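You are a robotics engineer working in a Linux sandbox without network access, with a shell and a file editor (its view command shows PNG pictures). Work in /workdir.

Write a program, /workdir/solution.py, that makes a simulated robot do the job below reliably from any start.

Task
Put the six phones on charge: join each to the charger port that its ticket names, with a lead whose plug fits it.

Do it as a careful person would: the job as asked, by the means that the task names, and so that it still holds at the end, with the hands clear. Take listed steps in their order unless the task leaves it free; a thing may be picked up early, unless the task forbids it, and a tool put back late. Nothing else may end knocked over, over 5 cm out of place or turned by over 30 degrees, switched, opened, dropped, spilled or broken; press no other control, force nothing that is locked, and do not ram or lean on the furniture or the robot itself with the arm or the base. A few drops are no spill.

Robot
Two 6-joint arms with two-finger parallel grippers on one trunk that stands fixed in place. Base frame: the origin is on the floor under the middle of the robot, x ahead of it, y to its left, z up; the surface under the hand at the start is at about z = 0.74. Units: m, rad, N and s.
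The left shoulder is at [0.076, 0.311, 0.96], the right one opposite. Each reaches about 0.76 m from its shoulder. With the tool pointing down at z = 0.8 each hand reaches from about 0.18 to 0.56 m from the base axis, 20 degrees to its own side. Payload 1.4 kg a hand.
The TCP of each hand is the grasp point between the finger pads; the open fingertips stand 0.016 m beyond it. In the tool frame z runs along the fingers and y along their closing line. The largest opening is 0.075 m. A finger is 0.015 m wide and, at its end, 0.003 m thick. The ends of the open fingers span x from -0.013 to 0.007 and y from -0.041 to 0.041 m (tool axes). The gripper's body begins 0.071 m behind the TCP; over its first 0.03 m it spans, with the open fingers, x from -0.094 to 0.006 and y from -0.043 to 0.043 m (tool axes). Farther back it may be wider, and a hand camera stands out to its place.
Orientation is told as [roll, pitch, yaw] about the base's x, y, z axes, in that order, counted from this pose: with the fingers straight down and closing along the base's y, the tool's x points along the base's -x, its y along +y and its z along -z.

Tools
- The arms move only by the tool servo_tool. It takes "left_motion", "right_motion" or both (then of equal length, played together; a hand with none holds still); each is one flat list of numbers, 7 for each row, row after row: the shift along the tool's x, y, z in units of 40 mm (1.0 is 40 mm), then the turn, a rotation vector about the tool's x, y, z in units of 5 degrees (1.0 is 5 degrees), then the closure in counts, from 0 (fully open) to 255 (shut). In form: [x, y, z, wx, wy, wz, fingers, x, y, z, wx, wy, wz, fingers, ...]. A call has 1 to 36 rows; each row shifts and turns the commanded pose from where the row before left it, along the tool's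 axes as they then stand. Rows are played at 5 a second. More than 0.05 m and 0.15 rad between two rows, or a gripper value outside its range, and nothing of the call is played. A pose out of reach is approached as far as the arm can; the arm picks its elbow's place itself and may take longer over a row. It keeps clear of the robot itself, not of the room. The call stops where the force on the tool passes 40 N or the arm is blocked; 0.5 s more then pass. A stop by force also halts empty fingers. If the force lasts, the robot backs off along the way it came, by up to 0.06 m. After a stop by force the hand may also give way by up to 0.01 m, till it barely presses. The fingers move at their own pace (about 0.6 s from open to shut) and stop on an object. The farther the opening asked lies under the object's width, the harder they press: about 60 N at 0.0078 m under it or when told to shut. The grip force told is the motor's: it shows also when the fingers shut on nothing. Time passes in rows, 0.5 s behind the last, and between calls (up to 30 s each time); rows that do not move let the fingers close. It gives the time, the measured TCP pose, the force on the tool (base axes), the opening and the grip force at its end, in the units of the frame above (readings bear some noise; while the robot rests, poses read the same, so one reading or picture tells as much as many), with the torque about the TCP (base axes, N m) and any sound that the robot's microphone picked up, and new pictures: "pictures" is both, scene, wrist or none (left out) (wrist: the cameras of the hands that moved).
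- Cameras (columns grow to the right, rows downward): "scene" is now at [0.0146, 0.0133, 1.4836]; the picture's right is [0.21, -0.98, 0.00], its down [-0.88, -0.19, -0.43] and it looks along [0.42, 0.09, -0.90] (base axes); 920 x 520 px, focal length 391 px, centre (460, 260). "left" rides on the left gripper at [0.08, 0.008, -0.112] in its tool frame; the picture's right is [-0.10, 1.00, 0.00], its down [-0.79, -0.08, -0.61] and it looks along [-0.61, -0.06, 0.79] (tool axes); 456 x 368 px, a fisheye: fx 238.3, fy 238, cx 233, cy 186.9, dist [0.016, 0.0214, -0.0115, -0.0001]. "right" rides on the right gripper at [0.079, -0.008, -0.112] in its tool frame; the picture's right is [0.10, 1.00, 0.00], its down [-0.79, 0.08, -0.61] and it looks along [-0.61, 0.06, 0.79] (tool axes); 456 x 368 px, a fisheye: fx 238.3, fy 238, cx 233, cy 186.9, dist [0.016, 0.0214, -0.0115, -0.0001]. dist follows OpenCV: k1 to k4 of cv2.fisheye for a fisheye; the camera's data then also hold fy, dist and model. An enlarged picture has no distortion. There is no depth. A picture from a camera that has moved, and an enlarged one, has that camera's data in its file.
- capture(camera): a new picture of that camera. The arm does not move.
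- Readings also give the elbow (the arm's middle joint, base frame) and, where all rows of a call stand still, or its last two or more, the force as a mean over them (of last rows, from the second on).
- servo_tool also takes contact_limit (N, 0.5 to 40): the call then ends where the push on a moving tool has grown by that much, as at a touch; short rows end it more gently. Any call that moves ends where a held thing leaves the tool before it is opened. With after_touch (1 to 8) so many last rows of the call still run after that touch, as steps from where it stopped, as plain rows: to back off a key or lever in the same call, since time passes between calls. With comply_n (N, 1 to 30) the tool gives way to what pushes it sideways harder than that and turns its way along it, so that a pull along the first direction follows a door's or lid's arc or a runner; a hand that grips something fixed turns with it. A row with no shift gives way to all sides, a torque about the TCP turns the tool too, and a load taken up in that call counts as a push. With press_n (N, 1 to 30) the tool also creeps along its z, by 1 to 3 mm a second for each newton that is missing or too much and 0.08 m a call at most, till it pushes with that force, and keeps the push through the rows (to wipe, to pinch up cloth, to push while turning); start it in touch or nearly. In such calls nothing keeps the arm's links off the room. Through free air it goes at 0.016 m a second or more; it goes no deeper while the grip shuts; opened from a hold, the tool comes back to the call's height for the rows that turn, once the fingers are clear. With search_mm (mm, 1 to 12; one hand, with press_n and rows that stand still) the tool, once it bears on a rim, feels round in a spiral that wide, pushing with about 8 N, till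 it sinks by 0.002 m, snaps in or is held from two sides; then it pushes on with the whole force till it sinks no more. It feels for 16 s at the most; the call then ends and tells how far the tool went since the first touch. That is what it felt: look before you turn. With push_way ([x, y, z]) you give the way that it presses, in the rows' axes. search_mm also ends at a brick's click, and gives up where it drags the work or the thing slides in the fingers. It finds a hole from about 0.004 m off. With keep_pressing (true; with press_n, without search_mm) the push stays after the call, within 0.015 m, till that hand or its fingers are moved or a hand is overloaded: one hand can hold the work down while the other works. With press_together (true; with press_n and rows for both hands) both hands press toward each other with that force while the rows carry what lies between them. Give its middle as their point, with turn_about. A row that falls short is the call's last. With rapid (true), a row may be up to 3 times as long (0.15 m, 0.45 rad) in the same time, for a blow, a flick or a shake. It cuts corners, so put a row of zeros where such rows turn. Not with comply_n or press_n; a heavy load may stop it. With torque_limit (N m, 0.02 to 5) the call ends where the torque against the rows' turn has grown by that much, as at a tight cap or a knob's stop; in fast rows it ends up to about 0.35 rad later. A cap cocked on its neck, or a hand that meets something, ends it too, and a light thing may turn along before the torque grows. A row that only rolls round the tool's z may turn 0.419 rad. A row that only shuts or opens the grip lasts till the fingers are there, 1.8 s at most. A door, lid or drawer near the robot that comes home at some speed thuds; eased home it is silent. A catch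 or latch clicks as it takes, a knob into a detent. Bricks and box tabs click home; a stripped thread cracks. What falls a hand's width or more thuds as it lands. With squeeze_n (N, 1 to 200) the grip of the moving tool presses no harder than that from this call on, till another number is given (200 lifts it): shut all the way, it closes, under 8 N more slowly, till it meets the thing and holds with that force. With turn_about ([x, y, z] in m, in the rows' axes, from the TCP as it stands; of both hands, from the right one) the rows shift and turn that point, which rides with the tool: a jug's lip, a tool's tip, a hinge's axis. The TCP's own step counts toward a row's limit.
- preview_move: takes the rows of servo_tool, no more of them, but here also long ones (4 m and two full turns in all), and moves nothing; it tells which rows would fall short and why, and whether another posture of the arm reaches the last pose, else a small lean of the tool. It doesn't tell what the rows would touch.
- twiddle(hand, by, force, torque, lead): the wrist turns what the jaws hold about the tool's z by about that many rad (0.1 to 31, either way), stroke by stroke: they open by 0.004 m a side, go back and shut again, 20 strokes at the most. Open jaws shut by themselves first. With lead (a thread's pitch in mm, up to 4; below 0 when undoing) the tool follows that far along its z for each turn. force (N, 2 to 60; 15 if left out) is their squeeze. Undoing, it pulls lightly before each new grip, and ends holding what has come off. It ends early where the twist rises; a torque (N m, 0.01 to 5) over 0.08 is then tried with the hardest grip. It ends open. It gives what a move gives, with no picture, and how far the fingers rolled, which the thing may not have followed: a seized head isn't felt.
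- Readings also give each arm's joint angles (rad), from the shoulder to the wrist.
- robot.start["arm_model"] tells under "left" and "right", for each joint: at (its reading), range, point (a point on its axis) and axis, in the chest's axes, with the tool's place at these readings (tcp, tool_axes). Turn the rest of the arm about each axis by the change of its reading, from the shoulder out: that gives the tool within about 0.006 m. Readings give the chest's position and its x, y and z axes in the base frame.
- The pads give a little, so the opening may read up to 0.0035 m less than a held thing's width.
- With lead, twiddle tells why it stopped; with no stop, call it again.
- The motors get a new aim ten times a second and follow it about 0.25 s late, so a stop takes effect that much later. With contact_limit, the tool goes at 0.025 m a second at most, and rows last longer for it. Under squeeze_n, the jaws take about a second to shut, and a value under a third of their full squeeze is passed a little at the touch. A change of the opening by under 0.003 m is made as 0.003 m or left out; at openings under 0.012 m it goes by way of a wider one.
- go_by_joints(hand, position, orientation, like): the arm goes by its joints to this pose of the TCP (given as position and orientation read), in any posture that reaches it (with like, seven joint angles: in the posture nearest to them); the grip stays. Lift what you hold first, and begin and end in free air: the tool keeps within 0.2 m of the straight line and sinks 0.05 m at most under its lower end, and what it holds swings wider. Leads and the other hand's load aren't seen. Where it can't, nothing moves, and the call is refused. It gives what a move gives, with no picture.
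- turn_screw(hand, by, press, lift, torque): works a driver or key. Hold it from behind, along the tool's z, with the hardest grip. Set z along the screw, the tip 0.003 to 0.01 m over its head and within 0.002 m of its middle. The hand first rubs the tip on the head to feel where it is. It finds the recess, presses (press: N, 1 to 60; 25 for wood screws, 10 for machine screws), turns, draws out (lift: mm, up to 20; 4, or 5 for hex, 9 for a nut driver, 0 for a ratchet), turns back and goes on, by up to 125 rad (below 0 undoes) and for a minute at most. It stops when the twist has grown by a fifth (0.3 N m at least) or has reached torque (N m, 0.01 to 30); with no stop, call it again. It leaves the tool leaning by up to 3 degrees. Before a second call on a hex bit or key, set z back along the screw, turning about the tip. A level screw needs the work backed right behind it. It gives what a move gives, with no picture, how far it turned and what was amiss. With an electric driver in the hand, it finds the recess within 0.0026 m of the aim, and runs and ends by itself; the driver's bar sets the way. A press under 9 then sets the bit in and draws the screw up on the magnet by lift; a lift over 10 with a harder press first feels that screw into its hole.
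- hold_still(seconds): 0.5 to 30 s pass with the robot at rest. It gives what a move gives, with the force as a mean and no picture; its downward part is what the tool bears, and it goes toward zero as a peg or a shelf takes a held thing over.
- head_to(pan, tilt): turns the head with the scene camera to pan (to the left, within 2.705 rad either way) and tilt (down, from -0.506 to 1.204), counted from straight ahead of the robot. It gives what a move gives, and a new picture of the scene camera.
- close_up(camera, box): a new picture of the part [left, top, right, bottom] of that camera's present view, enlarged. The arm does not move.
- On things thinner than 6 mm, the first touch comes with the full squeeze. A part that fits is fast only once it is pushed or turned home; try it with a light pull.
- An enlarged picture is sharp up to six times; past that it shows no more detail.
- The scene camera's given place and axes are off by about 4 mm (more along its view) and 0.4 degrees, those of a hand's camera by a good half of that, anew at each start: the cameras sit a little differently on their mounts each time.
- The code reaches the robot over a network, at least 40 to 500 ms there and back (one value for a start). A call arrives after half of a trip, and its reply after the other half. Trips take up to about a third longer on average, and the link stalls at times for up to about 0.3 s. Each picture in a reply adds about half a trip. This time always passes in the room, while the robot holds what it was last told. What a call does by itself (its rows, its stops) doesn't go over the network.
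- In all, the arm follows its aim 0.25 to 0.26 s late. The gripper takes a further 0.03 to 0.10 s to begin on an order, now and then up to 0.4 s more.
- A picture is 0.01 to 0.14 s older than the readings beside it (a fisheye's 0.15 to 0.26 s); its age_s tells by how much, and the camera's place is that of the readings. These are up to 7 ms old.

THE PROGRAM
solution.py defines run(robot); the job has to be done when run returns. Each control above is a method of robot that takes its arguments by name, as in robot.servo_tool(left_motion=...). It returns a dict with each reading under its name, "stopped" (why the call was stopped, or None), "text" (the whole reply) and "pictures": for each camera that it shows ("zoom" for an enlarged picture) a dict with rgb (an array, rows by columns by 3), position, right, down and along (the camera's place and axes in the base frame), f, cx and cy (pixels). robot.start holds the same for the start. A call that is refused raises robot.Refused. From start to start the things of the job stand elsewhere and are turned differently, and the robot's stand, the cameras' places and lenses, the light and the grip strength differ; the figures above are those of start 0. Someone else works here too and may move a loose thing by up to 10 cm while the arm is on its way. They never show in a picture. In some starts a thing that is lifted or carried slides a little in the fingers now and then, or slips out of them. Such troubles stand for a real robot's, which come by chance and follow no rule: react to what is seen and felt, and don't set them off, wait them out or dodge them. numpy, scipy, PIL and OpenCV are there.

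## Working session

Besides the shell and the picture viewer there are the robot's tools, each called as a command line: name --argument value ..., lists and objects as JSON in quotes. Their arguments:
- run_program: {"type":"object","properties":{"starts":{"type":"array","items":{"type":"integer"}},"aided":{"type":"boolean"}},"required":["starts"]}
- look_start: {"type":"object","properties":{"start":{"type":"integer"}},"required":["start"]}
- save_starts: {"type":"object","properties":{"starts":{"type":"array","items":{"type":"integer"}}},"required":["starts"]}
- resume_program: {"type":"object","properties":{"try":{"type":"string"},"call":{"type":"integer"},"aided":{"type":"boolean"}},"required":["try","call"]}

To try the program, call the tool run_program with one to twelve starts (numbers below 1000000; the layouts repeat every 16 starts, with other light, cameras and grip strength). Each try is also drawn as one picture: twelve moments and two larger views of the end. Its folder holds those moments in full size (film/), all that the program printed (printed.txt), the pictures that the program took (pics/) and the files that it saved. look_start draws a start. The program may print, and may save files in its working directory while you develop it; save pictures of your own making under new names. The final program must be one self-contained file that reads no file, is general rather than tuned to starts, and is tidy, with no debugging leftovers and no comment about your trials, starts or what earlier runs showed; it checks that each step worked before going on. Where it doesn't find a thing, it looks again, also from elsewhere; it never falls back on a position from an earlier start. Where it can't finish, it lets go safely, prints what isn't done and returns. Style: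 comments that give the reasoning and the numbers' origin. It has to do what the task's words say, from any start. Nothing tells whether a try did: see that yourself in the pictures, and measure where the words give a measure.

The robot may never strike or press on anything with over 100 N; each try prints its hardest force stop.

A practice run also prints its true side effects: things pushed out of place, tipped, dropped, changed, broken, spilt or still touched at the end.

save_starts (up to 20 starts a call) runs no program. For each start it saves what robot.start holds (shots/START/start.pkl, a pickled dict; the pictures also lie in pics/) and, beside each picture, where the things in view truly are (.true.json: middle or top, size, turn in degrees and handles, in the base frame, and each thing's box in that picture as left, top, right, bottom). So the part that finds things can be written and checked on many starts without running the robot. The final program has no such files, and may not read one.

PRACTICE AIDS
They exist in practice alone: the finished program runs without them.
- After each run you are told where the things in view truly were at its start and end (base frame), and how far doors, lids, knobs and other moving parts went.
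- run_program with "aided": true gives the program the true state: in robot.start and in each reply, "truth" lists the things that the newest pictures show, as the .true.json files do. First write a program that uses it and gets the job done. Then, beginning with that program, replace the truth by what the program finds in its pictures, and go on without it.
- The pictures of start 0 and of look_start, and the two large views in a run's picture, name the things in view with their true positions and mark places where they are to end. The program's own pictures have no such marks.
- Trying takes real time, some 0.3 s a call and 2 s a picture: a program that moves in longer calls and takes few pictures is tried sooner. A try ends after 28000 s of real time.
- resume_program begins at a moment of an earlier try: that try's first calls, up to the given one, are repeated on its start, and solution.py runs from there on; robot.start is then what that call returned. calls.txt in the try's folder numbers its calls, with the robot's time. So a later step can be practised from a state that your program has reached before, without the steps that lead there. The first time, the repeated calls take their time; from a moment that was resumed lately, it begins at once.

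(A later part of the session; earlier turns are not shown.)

View /workdir/v/a.png

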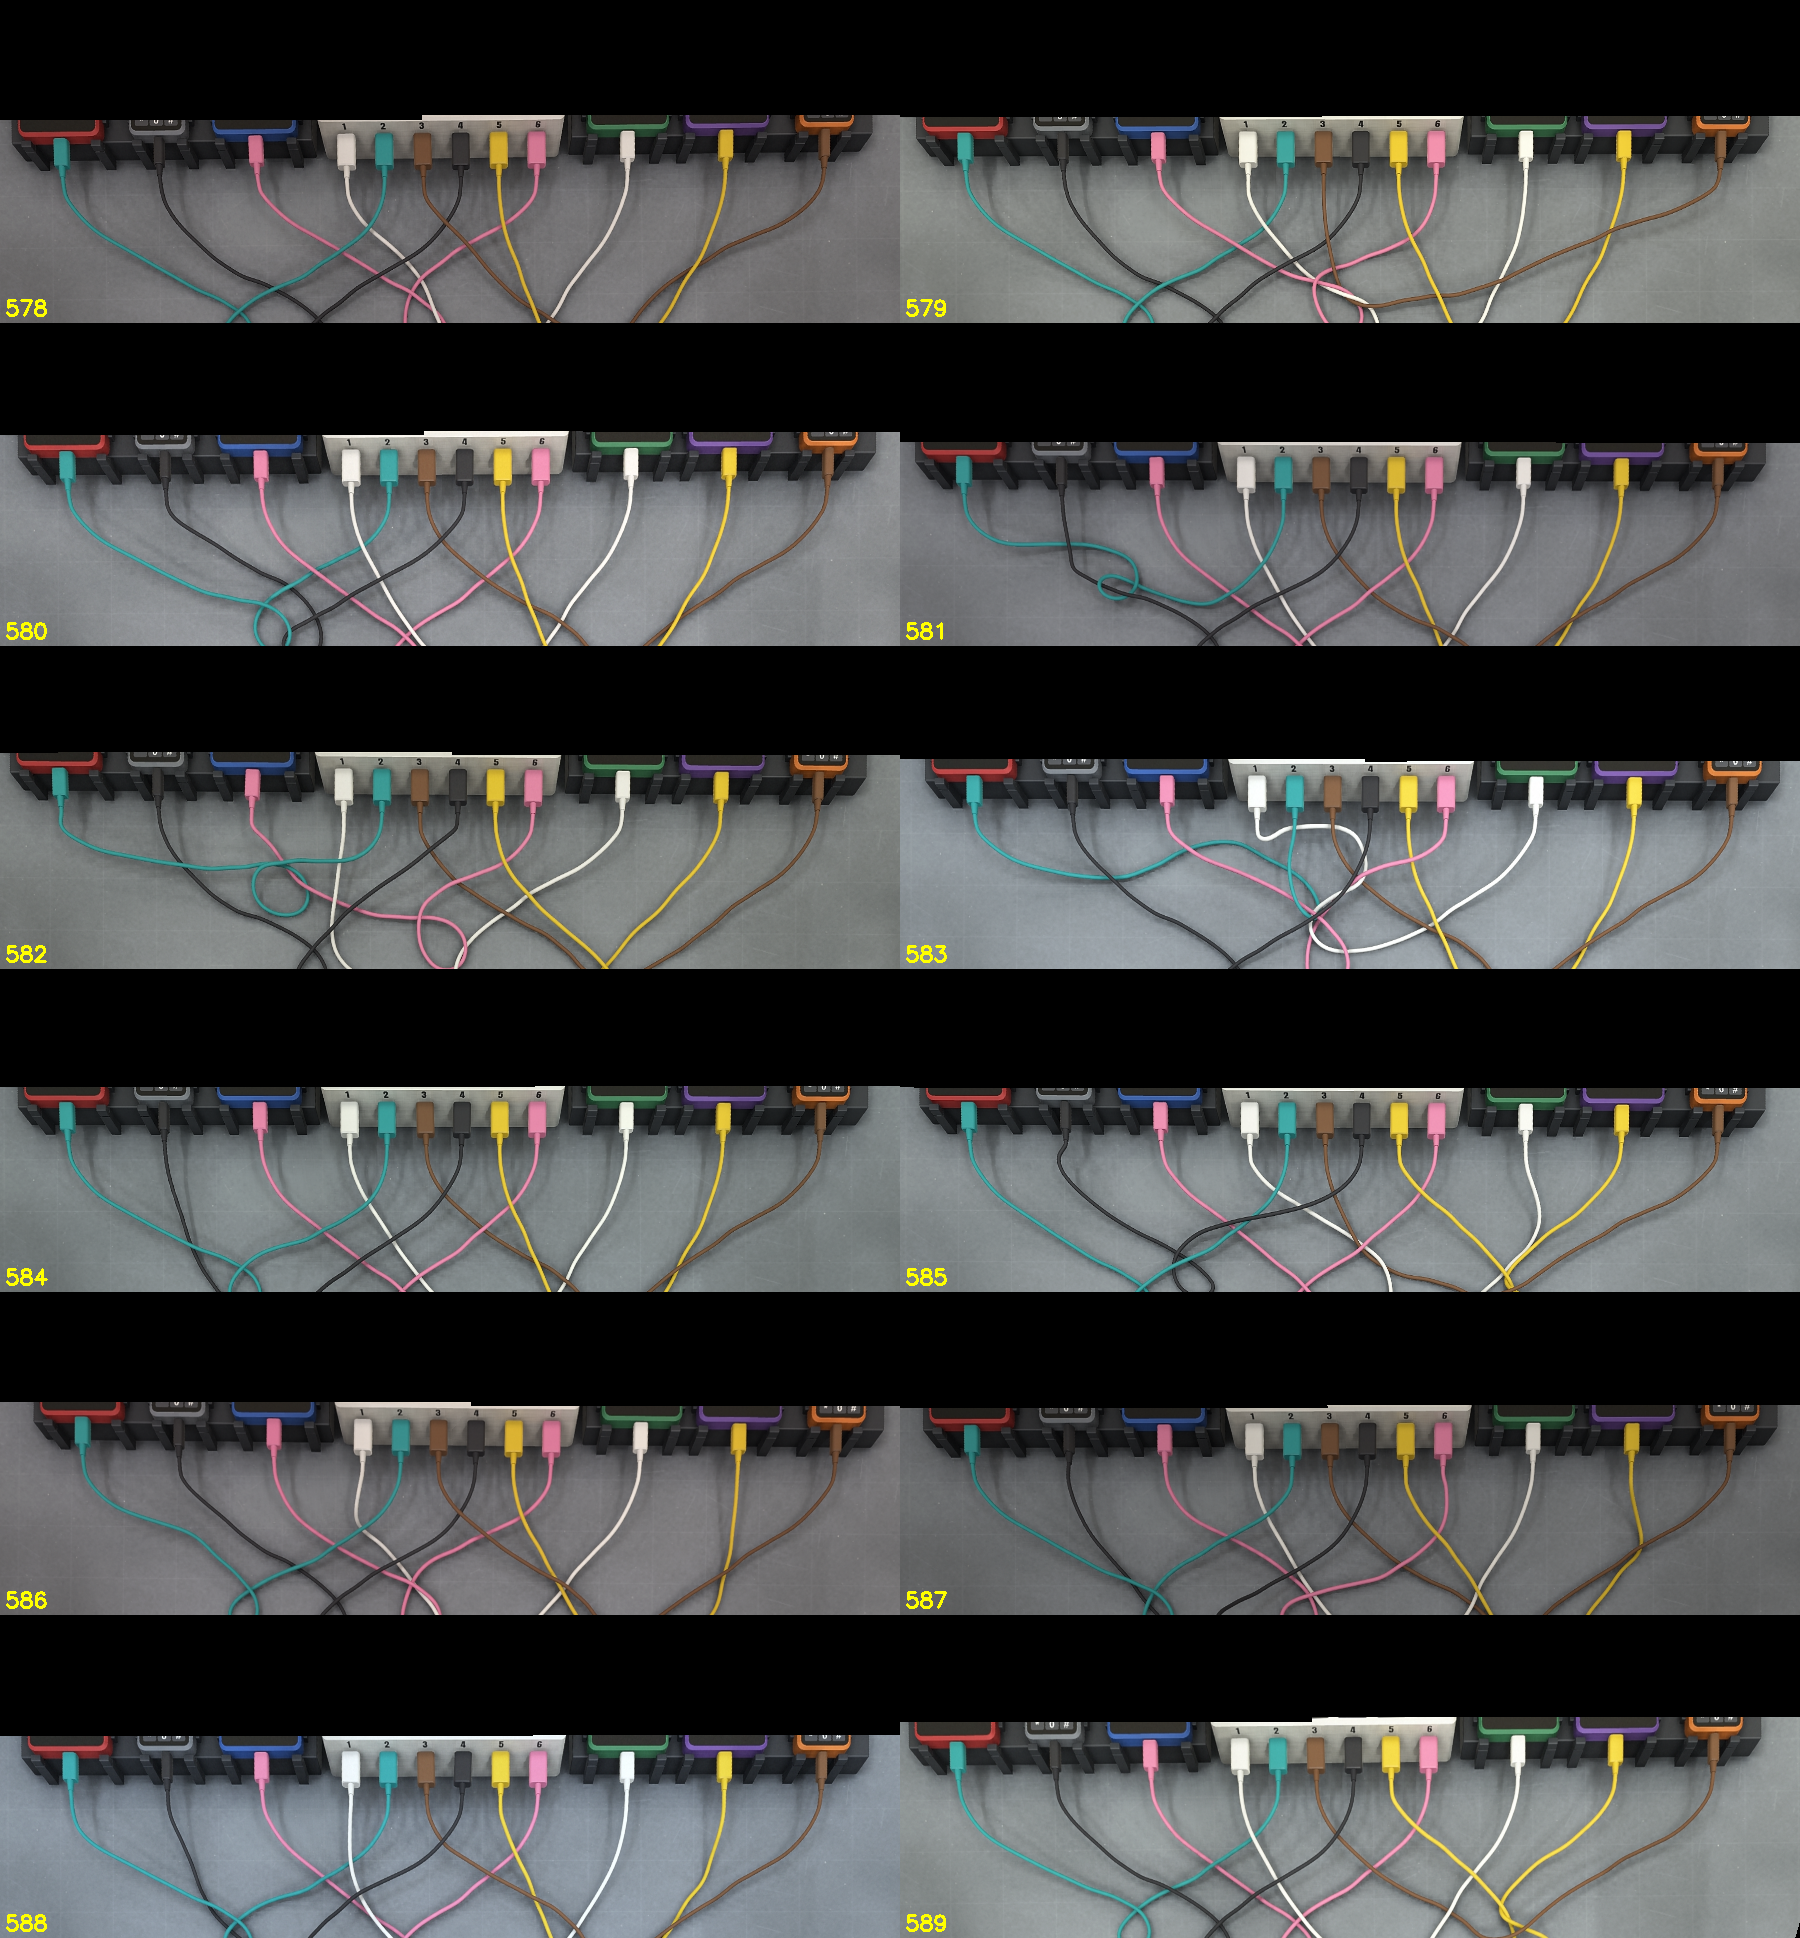

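```bash
cd /workdir && sed -n 1,470p solution.py
```

```text
"""Put six phones on charge.

The head camera finds the charger and the phones, reads the tickets, and after every step shows where
the leads lie. A hand takes a plug off the mat, sees with its own camera how the plug sits and where
the port is, rubs the tip over the port till it catches, and pushes till the catch is heard to snap.
A step that fails leaves the hand empty and parked, and the next look at the table decides what follows.

Lengths are in mm and angles in rad, unless said otherwise. Poses are 4 x 4 matrices. The station frame
has its origin on the mat under the middle of the charger's face, x into the charger, y to the left, z up.
"""
from collections import Counter
from contextlib import contextmanager, suppress
from copy import copy
from functools import cache
from itertools import permutations, product

import cv2
import numpy as np
from scipy import ndimage
from scipy.linalg import block_diag
from scipy.optimize import linear_sum_assignment
from scipy.spatial.distance import cdist
from scipy.spatial.transform import Rotation

DEG = np.pi / 180
X, Y, Z = np.eye(3)


class Setback(Exception):
    """A step did not work out; the hand has to let go and the table be looked at anew."""


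# ---------------------------------------------------------------- geometry

def rigid(shift=(0, 0, 0), turn=np.eye(3)):
    pose = np.eye(4)
    pose[:3, :3], pose[:3, 3] = turn, shift
    return pose


def turned(axis, angle):
    return rigid(turn=Rotation.from_rotvec(np.multiply(axis, angle)).as_matrix())


def motion(six):
    """The pose that a shift and a rotation vector stand for."""
    return rigid(six[:3], Rotation.from_rotvec(six[3:]).as_matrix())


def as_six(pose):
    return np.r_[pose[:3, 3], Rotation.from_matrix(pose[:3, :3]).as_rotvec()]


def inverse(pose):
    return rigid(-pose[:3, :3].T @ pose[:3, 3], pose[:3, :3].T)


def carry(pose, points):
    return np.asarray(points, float) @ pose[:3, :3].T + pose[:3, 3]


def between(start, end, part):
    """The pose so far along the straight way from start to end."""
    return start @ motion(as_six(inverse(start) @ end) * part)


def heading(pose):
    return np.arctan2(pose[1, 0], pose[0, 0])


def spread(mm, degrees):
    """Covariance of a pose from the standard deviations of its shifts and turns."""
    return np.diag(np.r_[np.ones(3) * mm, np.ones(3) * degrees * DEG] ** 2)


def corners(xs, ys, zs):
    return np.array([(x, y, z) for x in xs for y in ys for z in zs], float)


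# ---------------------------------------------------------------- pictures

class View:
    """A pinhole picture. `told` is the camera's pose as the robot gives it, `pose` the best
    guess of it in the station frame; its axes are the picture's right, down and along."""

    def __init__(self, picture, correction=np.eye(4)):
        self.rgb = picture["rgb"].astype(np.float32)
        self.f = picture["f"]
        self.centre = np.array([picture["cx"], picture["cy"]]) - 0.5
        self.size = np.array(self.rgb.shape[1::-1])
        self.told = camera_pose(picture)
        self.pose = correction @ self.told

    def pixels(self, seen):
        """Pixels of points given in the camera's frame."""
        return self.centre + self.f * seen[..., :2] / np.maximum(seen[..., 2:], 1.0)

    def project(self, points):
        return self.pixels(carry(inverse(self.pose), points))

    def inside(self, pixels, margin=0):
        return np.all((pixels >= margin) & (pixels <= self.size - 1 - margin), axis=-1)

    def cover(self, solids):
        """Mask of what convex solids hide; each is given by its corners in the station frame."""
        mask = np.zeros(self.rgb.shape[:2], np.uint8)
        for solid in solids:
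            cv2.fillConvexPoly(mask, cv2.convexHull(self.project(solid).round().astype(np.int32)), 1)
        return mask


def camera_pose(picture):
    axes = np.column_stack([picture["right"], picture["down"], picture["along"]])
    return rigid(1000 * np.asarray(picture["position"]), Rotation.from_matrix(axes).as_matrix())


def sample(image, pixels):
    pixels = pixels.astype(np.float32)
    return cv2.remap(image, pixels[..., 0], pixels[..., 1], cv2.INTER_LINEAR, borderMode=cv2.BORDER_REPLICATE)


def lattice(xs, ys, zs):
    """Points of a plane, one of the three being a single number; rows and columns as given."""
    return np.stack(np.meshgrid(xs, ys, zs, indexing="ij"), -1).squeeze()


def flatten(views, points):
    """Picture of a lattice of points, each from the view that has it farthest from its border."""
    image = np.zeros(points.shape[:2] + (3,), np.float32)
    best = np.zeros(points.shape[:2])
    for view in views:
        pixels = view.project(points)
        room = np.minimum(pixels, view.size - 1 - pixels).min(-1)
        image[room > best] = sample(view.rgb, pixels)[room > best]
        best = np.maximum(best, room)
    return image


def profiles(image, pixels, normals, reach):
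    """The image along each normal, in steps of a pixel, averaged a little along the edge."""
    line = pixels[:, None] + normals[:, None] * np.arange(-reach, reach + 1)[:, None]
    side = normals[:, None, ::-1] * (1, -1)
    return np.mean([sample(image, line + side * k) for k in (-1.5, 0, 1.5)], axis=0)


def steepest(slope, fit_to_be_edge, reach):
    """Offset of the steepest allowed place within reach of each profile's middle; nan for none."""
    offsets = np.arange(slope.shape[1]) - slope.shape[1] // 2
    before, after = np.roll(slope, 1, 1), np.roll(slope, -1, 1)
    peak = (slope >= before) & (slope > after) & fit_to_be_edge & (np.abs(offsets) <= reach)
    worth = np.where(peak, slope / (1 + (offsets / reach) ** 2), 0)
    at = np.arange(len(slope)), worth.argmax(1)
    vertex = (before[at] - after[at]) / np.minimum(2 * (before[at] + after[at] - 2 * slope[at]), -1e-6)
    return np.where(worth[at] > 0, offsets[at[1]] + vertex, np.nan)


def fit_pose(view, guess, doubt, outline, find, reaches, noise, change=np.zeros(6)):
    """Fit a thing's edges to a picture, by robust least squares with the guess as a prior.

    guess: the thing's pose in the camera's frame; doubt: its covariance, in the thing's frame.
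    outline(pose) gives points on edges (thing's frame), their normals in the picture and tags;
    find(pixels, normals, tags, reach) how far along its normal each edge is seen.
    reaches: how far to look in each round (mm); noise: the error of one such sighting (mm).
    Returns the correction of the guess, its covariance, the points and which of them agree.
    """
    # A seventh unknown is how far blur and glare push all edges outwards.
    prior, change = np.linalg.inv(block_diag(doubt, 0.08 ** 2)), np.r_[change, 0]
    for reach in reaches:
        pose = guess @ motion(change[:6])
        points, normals, tags = outline(pose)
        if len(points) == 0:
            return change[:6], doubt, points, np.zeros(0, bool)
        seen = carry(pose, points)
        scale = view.f / seen[:, 2]
        offsets = find(view.pixels(seen), normals, tags, max(2, round(reach * np.median(scale))))
        found = np.isfinite(offsets)
        across = np.c_[normals, -np.sum(normals * seen[:, :2], 1) / seen[:, 2]] @ pose[:3, :3]
        slopes = np.c_[across, np.cross(points, across), np.ones(len(points))]
        wanted = np.nan_to_num(offsets) / scale + slopes[:, :6] @ change[:6]
        fine = max(0.15, 0.5 / np.median(scale))  # neither model nor picture is better than this
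        for width in np.maximum(fine, reach * np.array([1, 0.5, 0.3, 0.2, 0.2])):
            weights = found / (1 + ((wanted - slopes @ change) / width) ** 2) / noise ** 2
            known = prior + slopes.T @ (slopes * weights[:, None])
            change = np.linalg.solve(known, slopes.T @ (weights * wanted))
    agree = found & (np.abs(wanted - slopes @ change) < 2.5 * fine)
    return change[:6], np.linalg.inv(known)[:6, :6], points, agree


# ---------------------------------------------------------------- the station

# Sizes of the equipment, measured from pictures.
PORT_HEIGHT = 30.0                       # every port, on the charger and on the cradled phones
PORT_PITCH = 34.0
CHARGER_TOP, CHARGER_HALF = 50.0, 106.0
NUMBER_X, NUMBER_HALF = 21.85, (16.5, 14.0)  # black number plates on the charger's top
PHONE_TOP = 36.7
TICKET_HALF = (20.1, 19.1)
OPENING = {"wide": (6.7, 2.9), "small": (4.5, 1.45), "pin": (1.9, 1.9)}  # half width, half height


class Port:
    def __init__(self, name, kind, y):
        self.name, self.kind = name, kind
        self.place = np.array([0.0, y, PORT_HEIGHT])
        self.colour = None  # of the lead that is plugged in

    def edges(self):
        half_width, half_height = OPENING[self.kind]
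        if self.kind != "pin":
            return panel_edges(self.place, Y * half_width, Z * half_height, 1)
        angles = np.arange(32) * np.pi / 16
        out = np.outer(np.cos(angles), Y) + np.outer(np.sin(angles), Z)
        return np.hstack([self.place + out * half_width, out, np.cross(out, X), np.ones((32, 1))])


def panel_edges(middle, first, second, sign):
    """Samples of a rectangle's edges, kept off its corners: rows of point, outward direction,
    direction along the edge, and +1 where the outside is the brighter side, else -1."""
    rows = []
    for out, along in ((first, second), (-first, second), (second, first), (-second, first)):
        length = np.linalg.norm(along)
        for part in np.linspace(-0.65, 0.65, 7 if length > 4 else 4):
            rows.append(np.r_[middle + out + part * along, out / np.linalg.norm(out), along / length, sign])
    return np.array(rows)


class Station:
    """The charger and the phones in a row with it, as edges that a camera can be located by."""

    def __init__(self):
        self.charger = [Port(f"charger port {k + 1}", "wide", (2.5 - k) * PORT_PITCH) for k in range(6)]
        self.phones = []   # their ports
        self.tickets = []  # middles, in the order of the phones

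    def filled(self):
        return [port for port in self.charger + self.phones if port.colour]

    def obstacles(self):
        """Points on what the fingers can run into: the top edge of the charger and the phones, the
        cradles' posts, which stand out by 8 mm on either side of a phone's port, and the plugs that are in."""
        ys = np.arange(-450.0, 450, 2)
        aside = np.abs(ys[:, None] - [port.place[1] for port in self.phones]).min(1)
        tops = np.where(np.abs(ys) < CHARGER_HALF, CHARGER_TOP, PHONE_TOP)
        edge = np.c_[-8 * ((aside > 17) & (aside < 32)), ys, tops]
        return np.vstack([edge] + [self.plug_in(port) for port in self.filled()])

    @staticmethod
    def plug_in(port):
        """Points on the plug that sits, or will sit, in a port, with its stiff sleeve."""
        shape = SHAPES[port.kind]
        body = corners(np.arange(-shape.length, 0, 4), np.array([-0.5, 0, 0.5]) * shape.width, (-4, 4))
        return port.place + np.vstack([body, corners(-shape.length - np.array([4, 8]), (-2.5, 2.5), (-2.5, 2.5))])

    def edges(self):
        plates = [panel_edges(np.array([NUMBER_X, port.place[1], CHARGER_TOP]),
                              X * NUMBER_HALF[0], Y * NUMBER_HALF[1], 1) for port in self.charger]
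        tickets = [panel_edges(middle, X * TICKET_HALF[0], Y * TICKET_HALF[1], -1) for middle in self.tickets]
        return np.vstack(plates + tickets + [port.edges() for port in self.charger + self.phones if not port.colour])

    def locate(self, view, doubt, hidden=()):
        """Correct view.pose by the edges in sight. Returns the covariance left and the number
        of edge samples that agree, with the share that they make up of those in sight."""
        edges = self.edges()
        mask = view.cover(hidden)
        pixels = view.project(edges[:, :3])
        edges = edges[view.inside(pixels, 5) & (sample(mask, pixels[None])[0] == 0)]
        if len(edges) < 8:
            return doubt, 0, 0.0
        guess = inverse(view.pose)
        change, left, _, agree = fit_edges(view, guess, edges, doubt, (3.0, 2.0, 1.2, 0.7, 0.5),
                                           rough_change(view, edges, doubt))
        view.pose = inverse(guess @ motion(change))
        return left, agree.sum(), agree.mean()


def edge_normals(view, pose, edges):
    """Pixels of edge samples and their normals in the picture, pointing to the brighter side."""
    pixels, out, along = (view.pixels(carry(pose, edges[:, :3] + 0.1 * step))
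                          for step in (0, edges[:, 3:6], edges[:, 6:9]))
    normals = (along - pixels)[:, ::-1] * (1, -1)
    normals *= (np.sign(np.sum(normals * (out - pixels), 1)) * edges[:, 9])[:, None]
    return pixels, normals / (np.linalg.norm(normals, axis=1, keepdims=True) + 1e-12)


def fit_edges(view, guess, edges, doubt, reaches, change=np.zeros(6)):
    grey = view.rgb.mean(2)

    def outline(pose):
        return edges[:, :3], edge_normals(view, pose, edges)[1], None

    def find(pixels, normals, _, reach):
        line = profiles(grey, pixels, normals, reach + 4)
        slope = ndimage.gaussian_filter1d(line, 1.0, order=1)
        return steepest(slope, slope > 2.0 + 0.03 * line, reach)  # well above the cameras' grain

    return fit_pose(view, guess, doubt, outline, find, reaches, 0.4, change)


def rough_change(view, edges, doubt):
    """Where the edges fit the picture best, of all shifts, rolls and distances that the doubt allows.
    The search is done at one pixel to the millimetre."""
    guess, points = inverse(view.pose), edges[:, :3]
    middle, ahead = points.mean(0), view.pose[:3, 2]
    shrink = min(1.0, carry(guess, middle)[2] / view.f)
    slopes = np.stack([(view.pixels(carry(guess @ motion(step), points)) - view.project(points)) / 1e-4
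                       for step in 1e-4 * np.eye(6)], -1)
    reach = int(np.clip(3 * shrink * np.sqrt(np.trace(slopes.mean(0) @ doubt @ slopes.mean(0).T)), 3, 45))
    roll_steps = int(2.5 * np.sqrt(ahead @ doubt[3:, 3:] @ ahead) / DEG)
    towards = np.r_[ahead, np.cross(middle, ahead)]
    range_step = 0.025 * carry(guess, middle)[2]
    range_steps = int(2.5 * np.sqrt(towards @ doubt @ towards) / range_step)

    grey = np.log(cv2.resize(view.rgb.mean(2), None, fx=shrink, fy=shrink, interpolation=cv2.INTER_AREA) + 40)
    rise = np.stack([ndimage.gaussian_filter(grey, 1.0, order=order) for order in ((0, 1), (1, 0))], -1)
    rise = np.pad(np.clip(rise, -0.1, 0.1), ((2 * reach,) * 2, (2 * reach,) * 2, (0, 0)))
    windows = np.lib.stride_tricks.sliding_window_view(rise, (2 * reach + 1,) * 2, axis=(0, 1))
    best, wanted = -np.inf, None
    for roll in np.arange(-roll_steps, roll_steps + 1) * DEG:
        for farther in np.arange(-range_steps, range_steps + 1) * range_step:
            pose = guess @ rigid(middle + ahead * farther) @ turned(ahead, roll) @ rigid(-middle)
            pixels, normals = edge_normals(view, pose, edges)
            u, v = np.clip(((pixels + 0.5) * shrink).astype(int) + reach, 0, np.array(windows.shape[1::-1]) - 1).T
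            score = np.tensordot(normals.astype(np.float32), windows[v, u], 2)
            if score.max() > best:
                shift = np.array(np.unravel_index(score.argmax(), score.shape)[::-1]) - reach
                best, wanted = score.max(), pixels + shift / shrink
    slopes, weight = slopes.reshape(-1, 6), 10 * shrink ** 2 / len(points)
    return np.linalg.solve(np.linalg.inv(doubt) + weight * slopes.T @ slopes,
                           weight * slopes.T @ (wanted - view.project(points)).ravel())


# ---------------------------------------------------------------- the head camera

MAT_IN_BASE = 740.0  # the task gives the height of the surface


def best_match(image, template):
    """Score and middle (row, column) of the place where a template fits an image best."""
    score = cv2.matchTemplate(image, template.astype(np.float32), cv2.TM_CCOEFF_NORMED)
    at = np.unravel_index(score.argmax(), score.shape)
    return score[at], np.array(at) + (np.array(template.shape) - 1) / 2


def find_charger(view):
    """Pose of the station in the base frame, from the white top with its six black plates."""
    step = 2.0
    plan = lattice(np.arange(-10, 75, step), np.arange(-116, 117, step), CHARGER_TOP)
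    template = (plan[..., 0] > -30) & (np.abs(plan[..., 1]) < CHARGER_HALF)
    on_plate = np.abs(plan[..., 1] % PORT_PITCH - PORT_PITCH / 2) < NUMBER_HALF[1]
    template = template * (1 - 0.7 * (on_plate & (np.abs(plan[..., 0] - NUMBER_X) < NUMBER_HALF[0])))
    field = lattice(np.arange(-450, 450, step), np.arange(-550, 550, step), CHARGER_TOP)
    found = []
    for yaw in np.arange(-30, 31, 2) * DEG:
        frame = rigid((500, 0, MAT_IN_BASE)) @ turned(Z, yaw)
        score, at = best_match(flatten([view], carry(frame, field)).mean(2), template)
        found.append((score, frame @ rigid(field[0, 0] + np.r_[at * step, 0] - plan.mean((0, 1)))))
    score, pose = max(found, key=lambda pair: pair[0])
    return pose if score > 0.55 else None


def glyph(image):
    """The largest bright blot of a grey image, cut out and scaled to a common size."""
    labels, _ = ndimage.label(image > (np.percentile(image, 5) + np.percentile(image, 95)) / 2)
    largest = 1 + np.bincount(labels.ravel())[1:].argmax()
    rows, columns = ndimage.find_objects(labels)[largest - 1]
    middle, half = (columns.start + columns.stop - 1) / 2, (rows.stop - rows.start) * 0.35
    grid = lattice(np.linspace(rows.start, rows.stop - 1, 40), np.linspace(middle - half, middle + half, 28), 0)
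    shape = cv2.GaussianBlur(sample((labels == largest).astype(np.float32), grid[..., 1::-1]), (0, 0), 1.0)
    shape -= shape.mean()
    return shape.ravel() / np.linalg.norm(shape)


def find_opening(views, y, kind, slack):
    """How well (up to 1) and at which y the station's face shows an empty port: a dark opening in a light rim."""
    step = 0.2
    near = lattice(0, np.arange(-8, 8.1, step), np.arange(-4, 4.1, step))
    face = lattice(0, y + np.arange(-8 - slack, 8.1 + slack, step), PORT_HEIGHT + np.arange(-6, 6.1, step))
    if kind == "pin":
        gap = np.linalg.norm(near, axis=2) - OPENING[kind][0]
    else:
        gap = (np.abs(near[..., 1:]) - OPENING[kind]).max(2)
    light = (gap > 0) * np.where((gap < 0.7) | (kind == "wide"), 1, 0.4)  # the charger is white all round
    score, (row, _) = best_match(flatten(views, face).min(2), ndimage.gaussian_filter(light, 2))
    return score, face[0, 0, 1] + row * step


class Head:
    """The scene camera: surveys the station once and shows the mat whenever it is asked to."""

    def __init__(self, robot):
        self.robot = robot
        self.station = Station()
        self.overview = None
        self.correction = np.eye(4)  # from the base frame, as this camera has it, to the station frame
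        self.jobs = []               # (a phone's port, the charger port that its ticket names)

    def zoom(self, point, width):
        """An enlarged picture that is about so many mm wide at a point."""
        self.overview.pose = self.correction @ self.overview.told
        size = self.overview.size
        half = np.maximum(width / 2 * self.overview.f / carry(inverse(self.overview.pose), point)[2], size[0] / 12)
        half = half * size / size[0]
        middle = np.clip(self.overview.project(point), half, size - half)
        box = [int(v) for v in np.r_[middle - half, middle + half]]
        return View(self.robot.close_up(camera="scene", box=box)["pictures"]["zoom"], self.correction)

    def survey(self):
        """Find the charger, the phones and their ports, and read the tickets."""
        for pan, tilt in ((0.0, 0.95), (0.0, 0.85), (0.25, 0.95), (-0.25, 0.95), (0.0, 1.1)):
            self.overview = View(self.robot.head_to(pan=pan, tilt=tilt)["pictures"]["scene"])
            pose = find_charger(self.overview)
            if pose is None:
                continue
            self.station, self.correction = Station(), inverse(pose)
            self.register(self.zoom((20, 0, 40), 300), spread((6, 6, 6), (0.5, 0.5, 2)))
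            views = [self.zoom((40, y, 40), 360) for y in (270, 0, -270)]
            self.find_phones(views)
            if len(self.station.phones) == 6 and self.read_tickets(views):
                return True
        return False

    def register(self, view, doubt):
        _, count, _ = self.station.locate(view, doubt)
        if count > 100:
            self.correction = view.pose @ inverse(view.told)

    def find_phones(self, views):
        """Each yellow ticket marks a phone; its port is in the end face, in line with the ticket."""
        plan = lattice(np.arange(10, 130, 0.5), np.arange(-440, 440, 0.5), PHONE_TOP)
        image = flatten(views, plan)
        yellow = image[..., :2].min(2) - image[..., 2]
        labels, _ = ndimage.label(ndimage.binary_fill_holes(yellow > 0.5 * np.percentile(yellow, 97)))
        for rows, columns in reversed(sorted(ndimage.find_objects(labels), key=lambda box: box[1].start)):
            patch = plan[rows, columns].reshape(-1, 3)
            if np.abs(np.ptp(patch, axis=0)[:2] / 2 - TICKET_HALF).max() > 2.5:
                continue
            ticket = patch.mean(0)
            view = max(views, key=lambda v: -abs(v.project(ticket)[0] - v.size[0] / 2))
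            _, y, kind = max((*find_opening([view], ticket[1], kind, 5), kind) for kind in ("small", "pin"))
            edges = panel_edges(ticket, X * TICKET_HALF[0], Y * TICKET_HALF[1], -1)
            shift = fit_edges(view, inverse(view.pose), edges, spread((2, 2, 0.01), 0.001), (1.5, 0.7))[0]
            self.station.phones.append(Port(f"phone {len(self.station.phones) + 1} from the left", kind, y))
            self.station.tickets.append(ticket + shift[:3])

    def read_tickets(self, views):
        """The tickets are in the type of the charger's own numbers, which so serve as patterns."""
        numbers = [glyph(flatten(views, lattice(np.arange(15, -15, -0.3), np.arange(12, -12, -0.3), 0)
                                 + (NUMBER_X, port.place[1], CHARGER_TOP)).mean(2)) for port in self.station.charger]
        written = [glyph(-flatten(views, lattice(np.arange(10, -19.5, -0.3), np.arange(14, -14, -0.3), 0)
                                  + ticket).mean(2)) for ticket in self.station.tickets]
        likeness = np.array(written) @ np.array(numbers).T
        phones, ports = linear_sum_assignment(-likeness)
        self.jobs = [(self.station.phones[i], self.station.charger[j]) for i, j in zip(phones, ports)]
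        return likeness[phones, ports].min() > 0.6


# ---------------------------------------------------------------- plugs and leads

class Shape:
    """A kind of plug. Its frame has the origin in the middle of the body's front face, which
    rests on the port when the plug is home, x along the metal tip and y across the flats."""

    def __init__(self, length, width, height, tip, tip_width, tip_height):
        self.length, self.width, self.height, self.tip = length, width, height, tip
        self.middle = np.array([-length / 2, 0, 0])
        self.body = np.vstack([self.ring(x, width - 2 * bevel, height - 2 * bevel, 0.3 * height - bevel)
                               for x, bevel in ((0, 0.75), (-0.75, 0), (0.75 - length, 0), (-length, 0.75))])
        self.metal = np.vstack([self.ring(x, tip_width, tip_height * taper, 0.2) for x, taper in
                                ((0, 1), (tip - 2, 1), (tip, 0.4))])
        self.hull = corners((-length - 4, 1), (-width / 2 - 2, width / 2 + 2), (-height / 2 - 2, height / 2 + 2))
```

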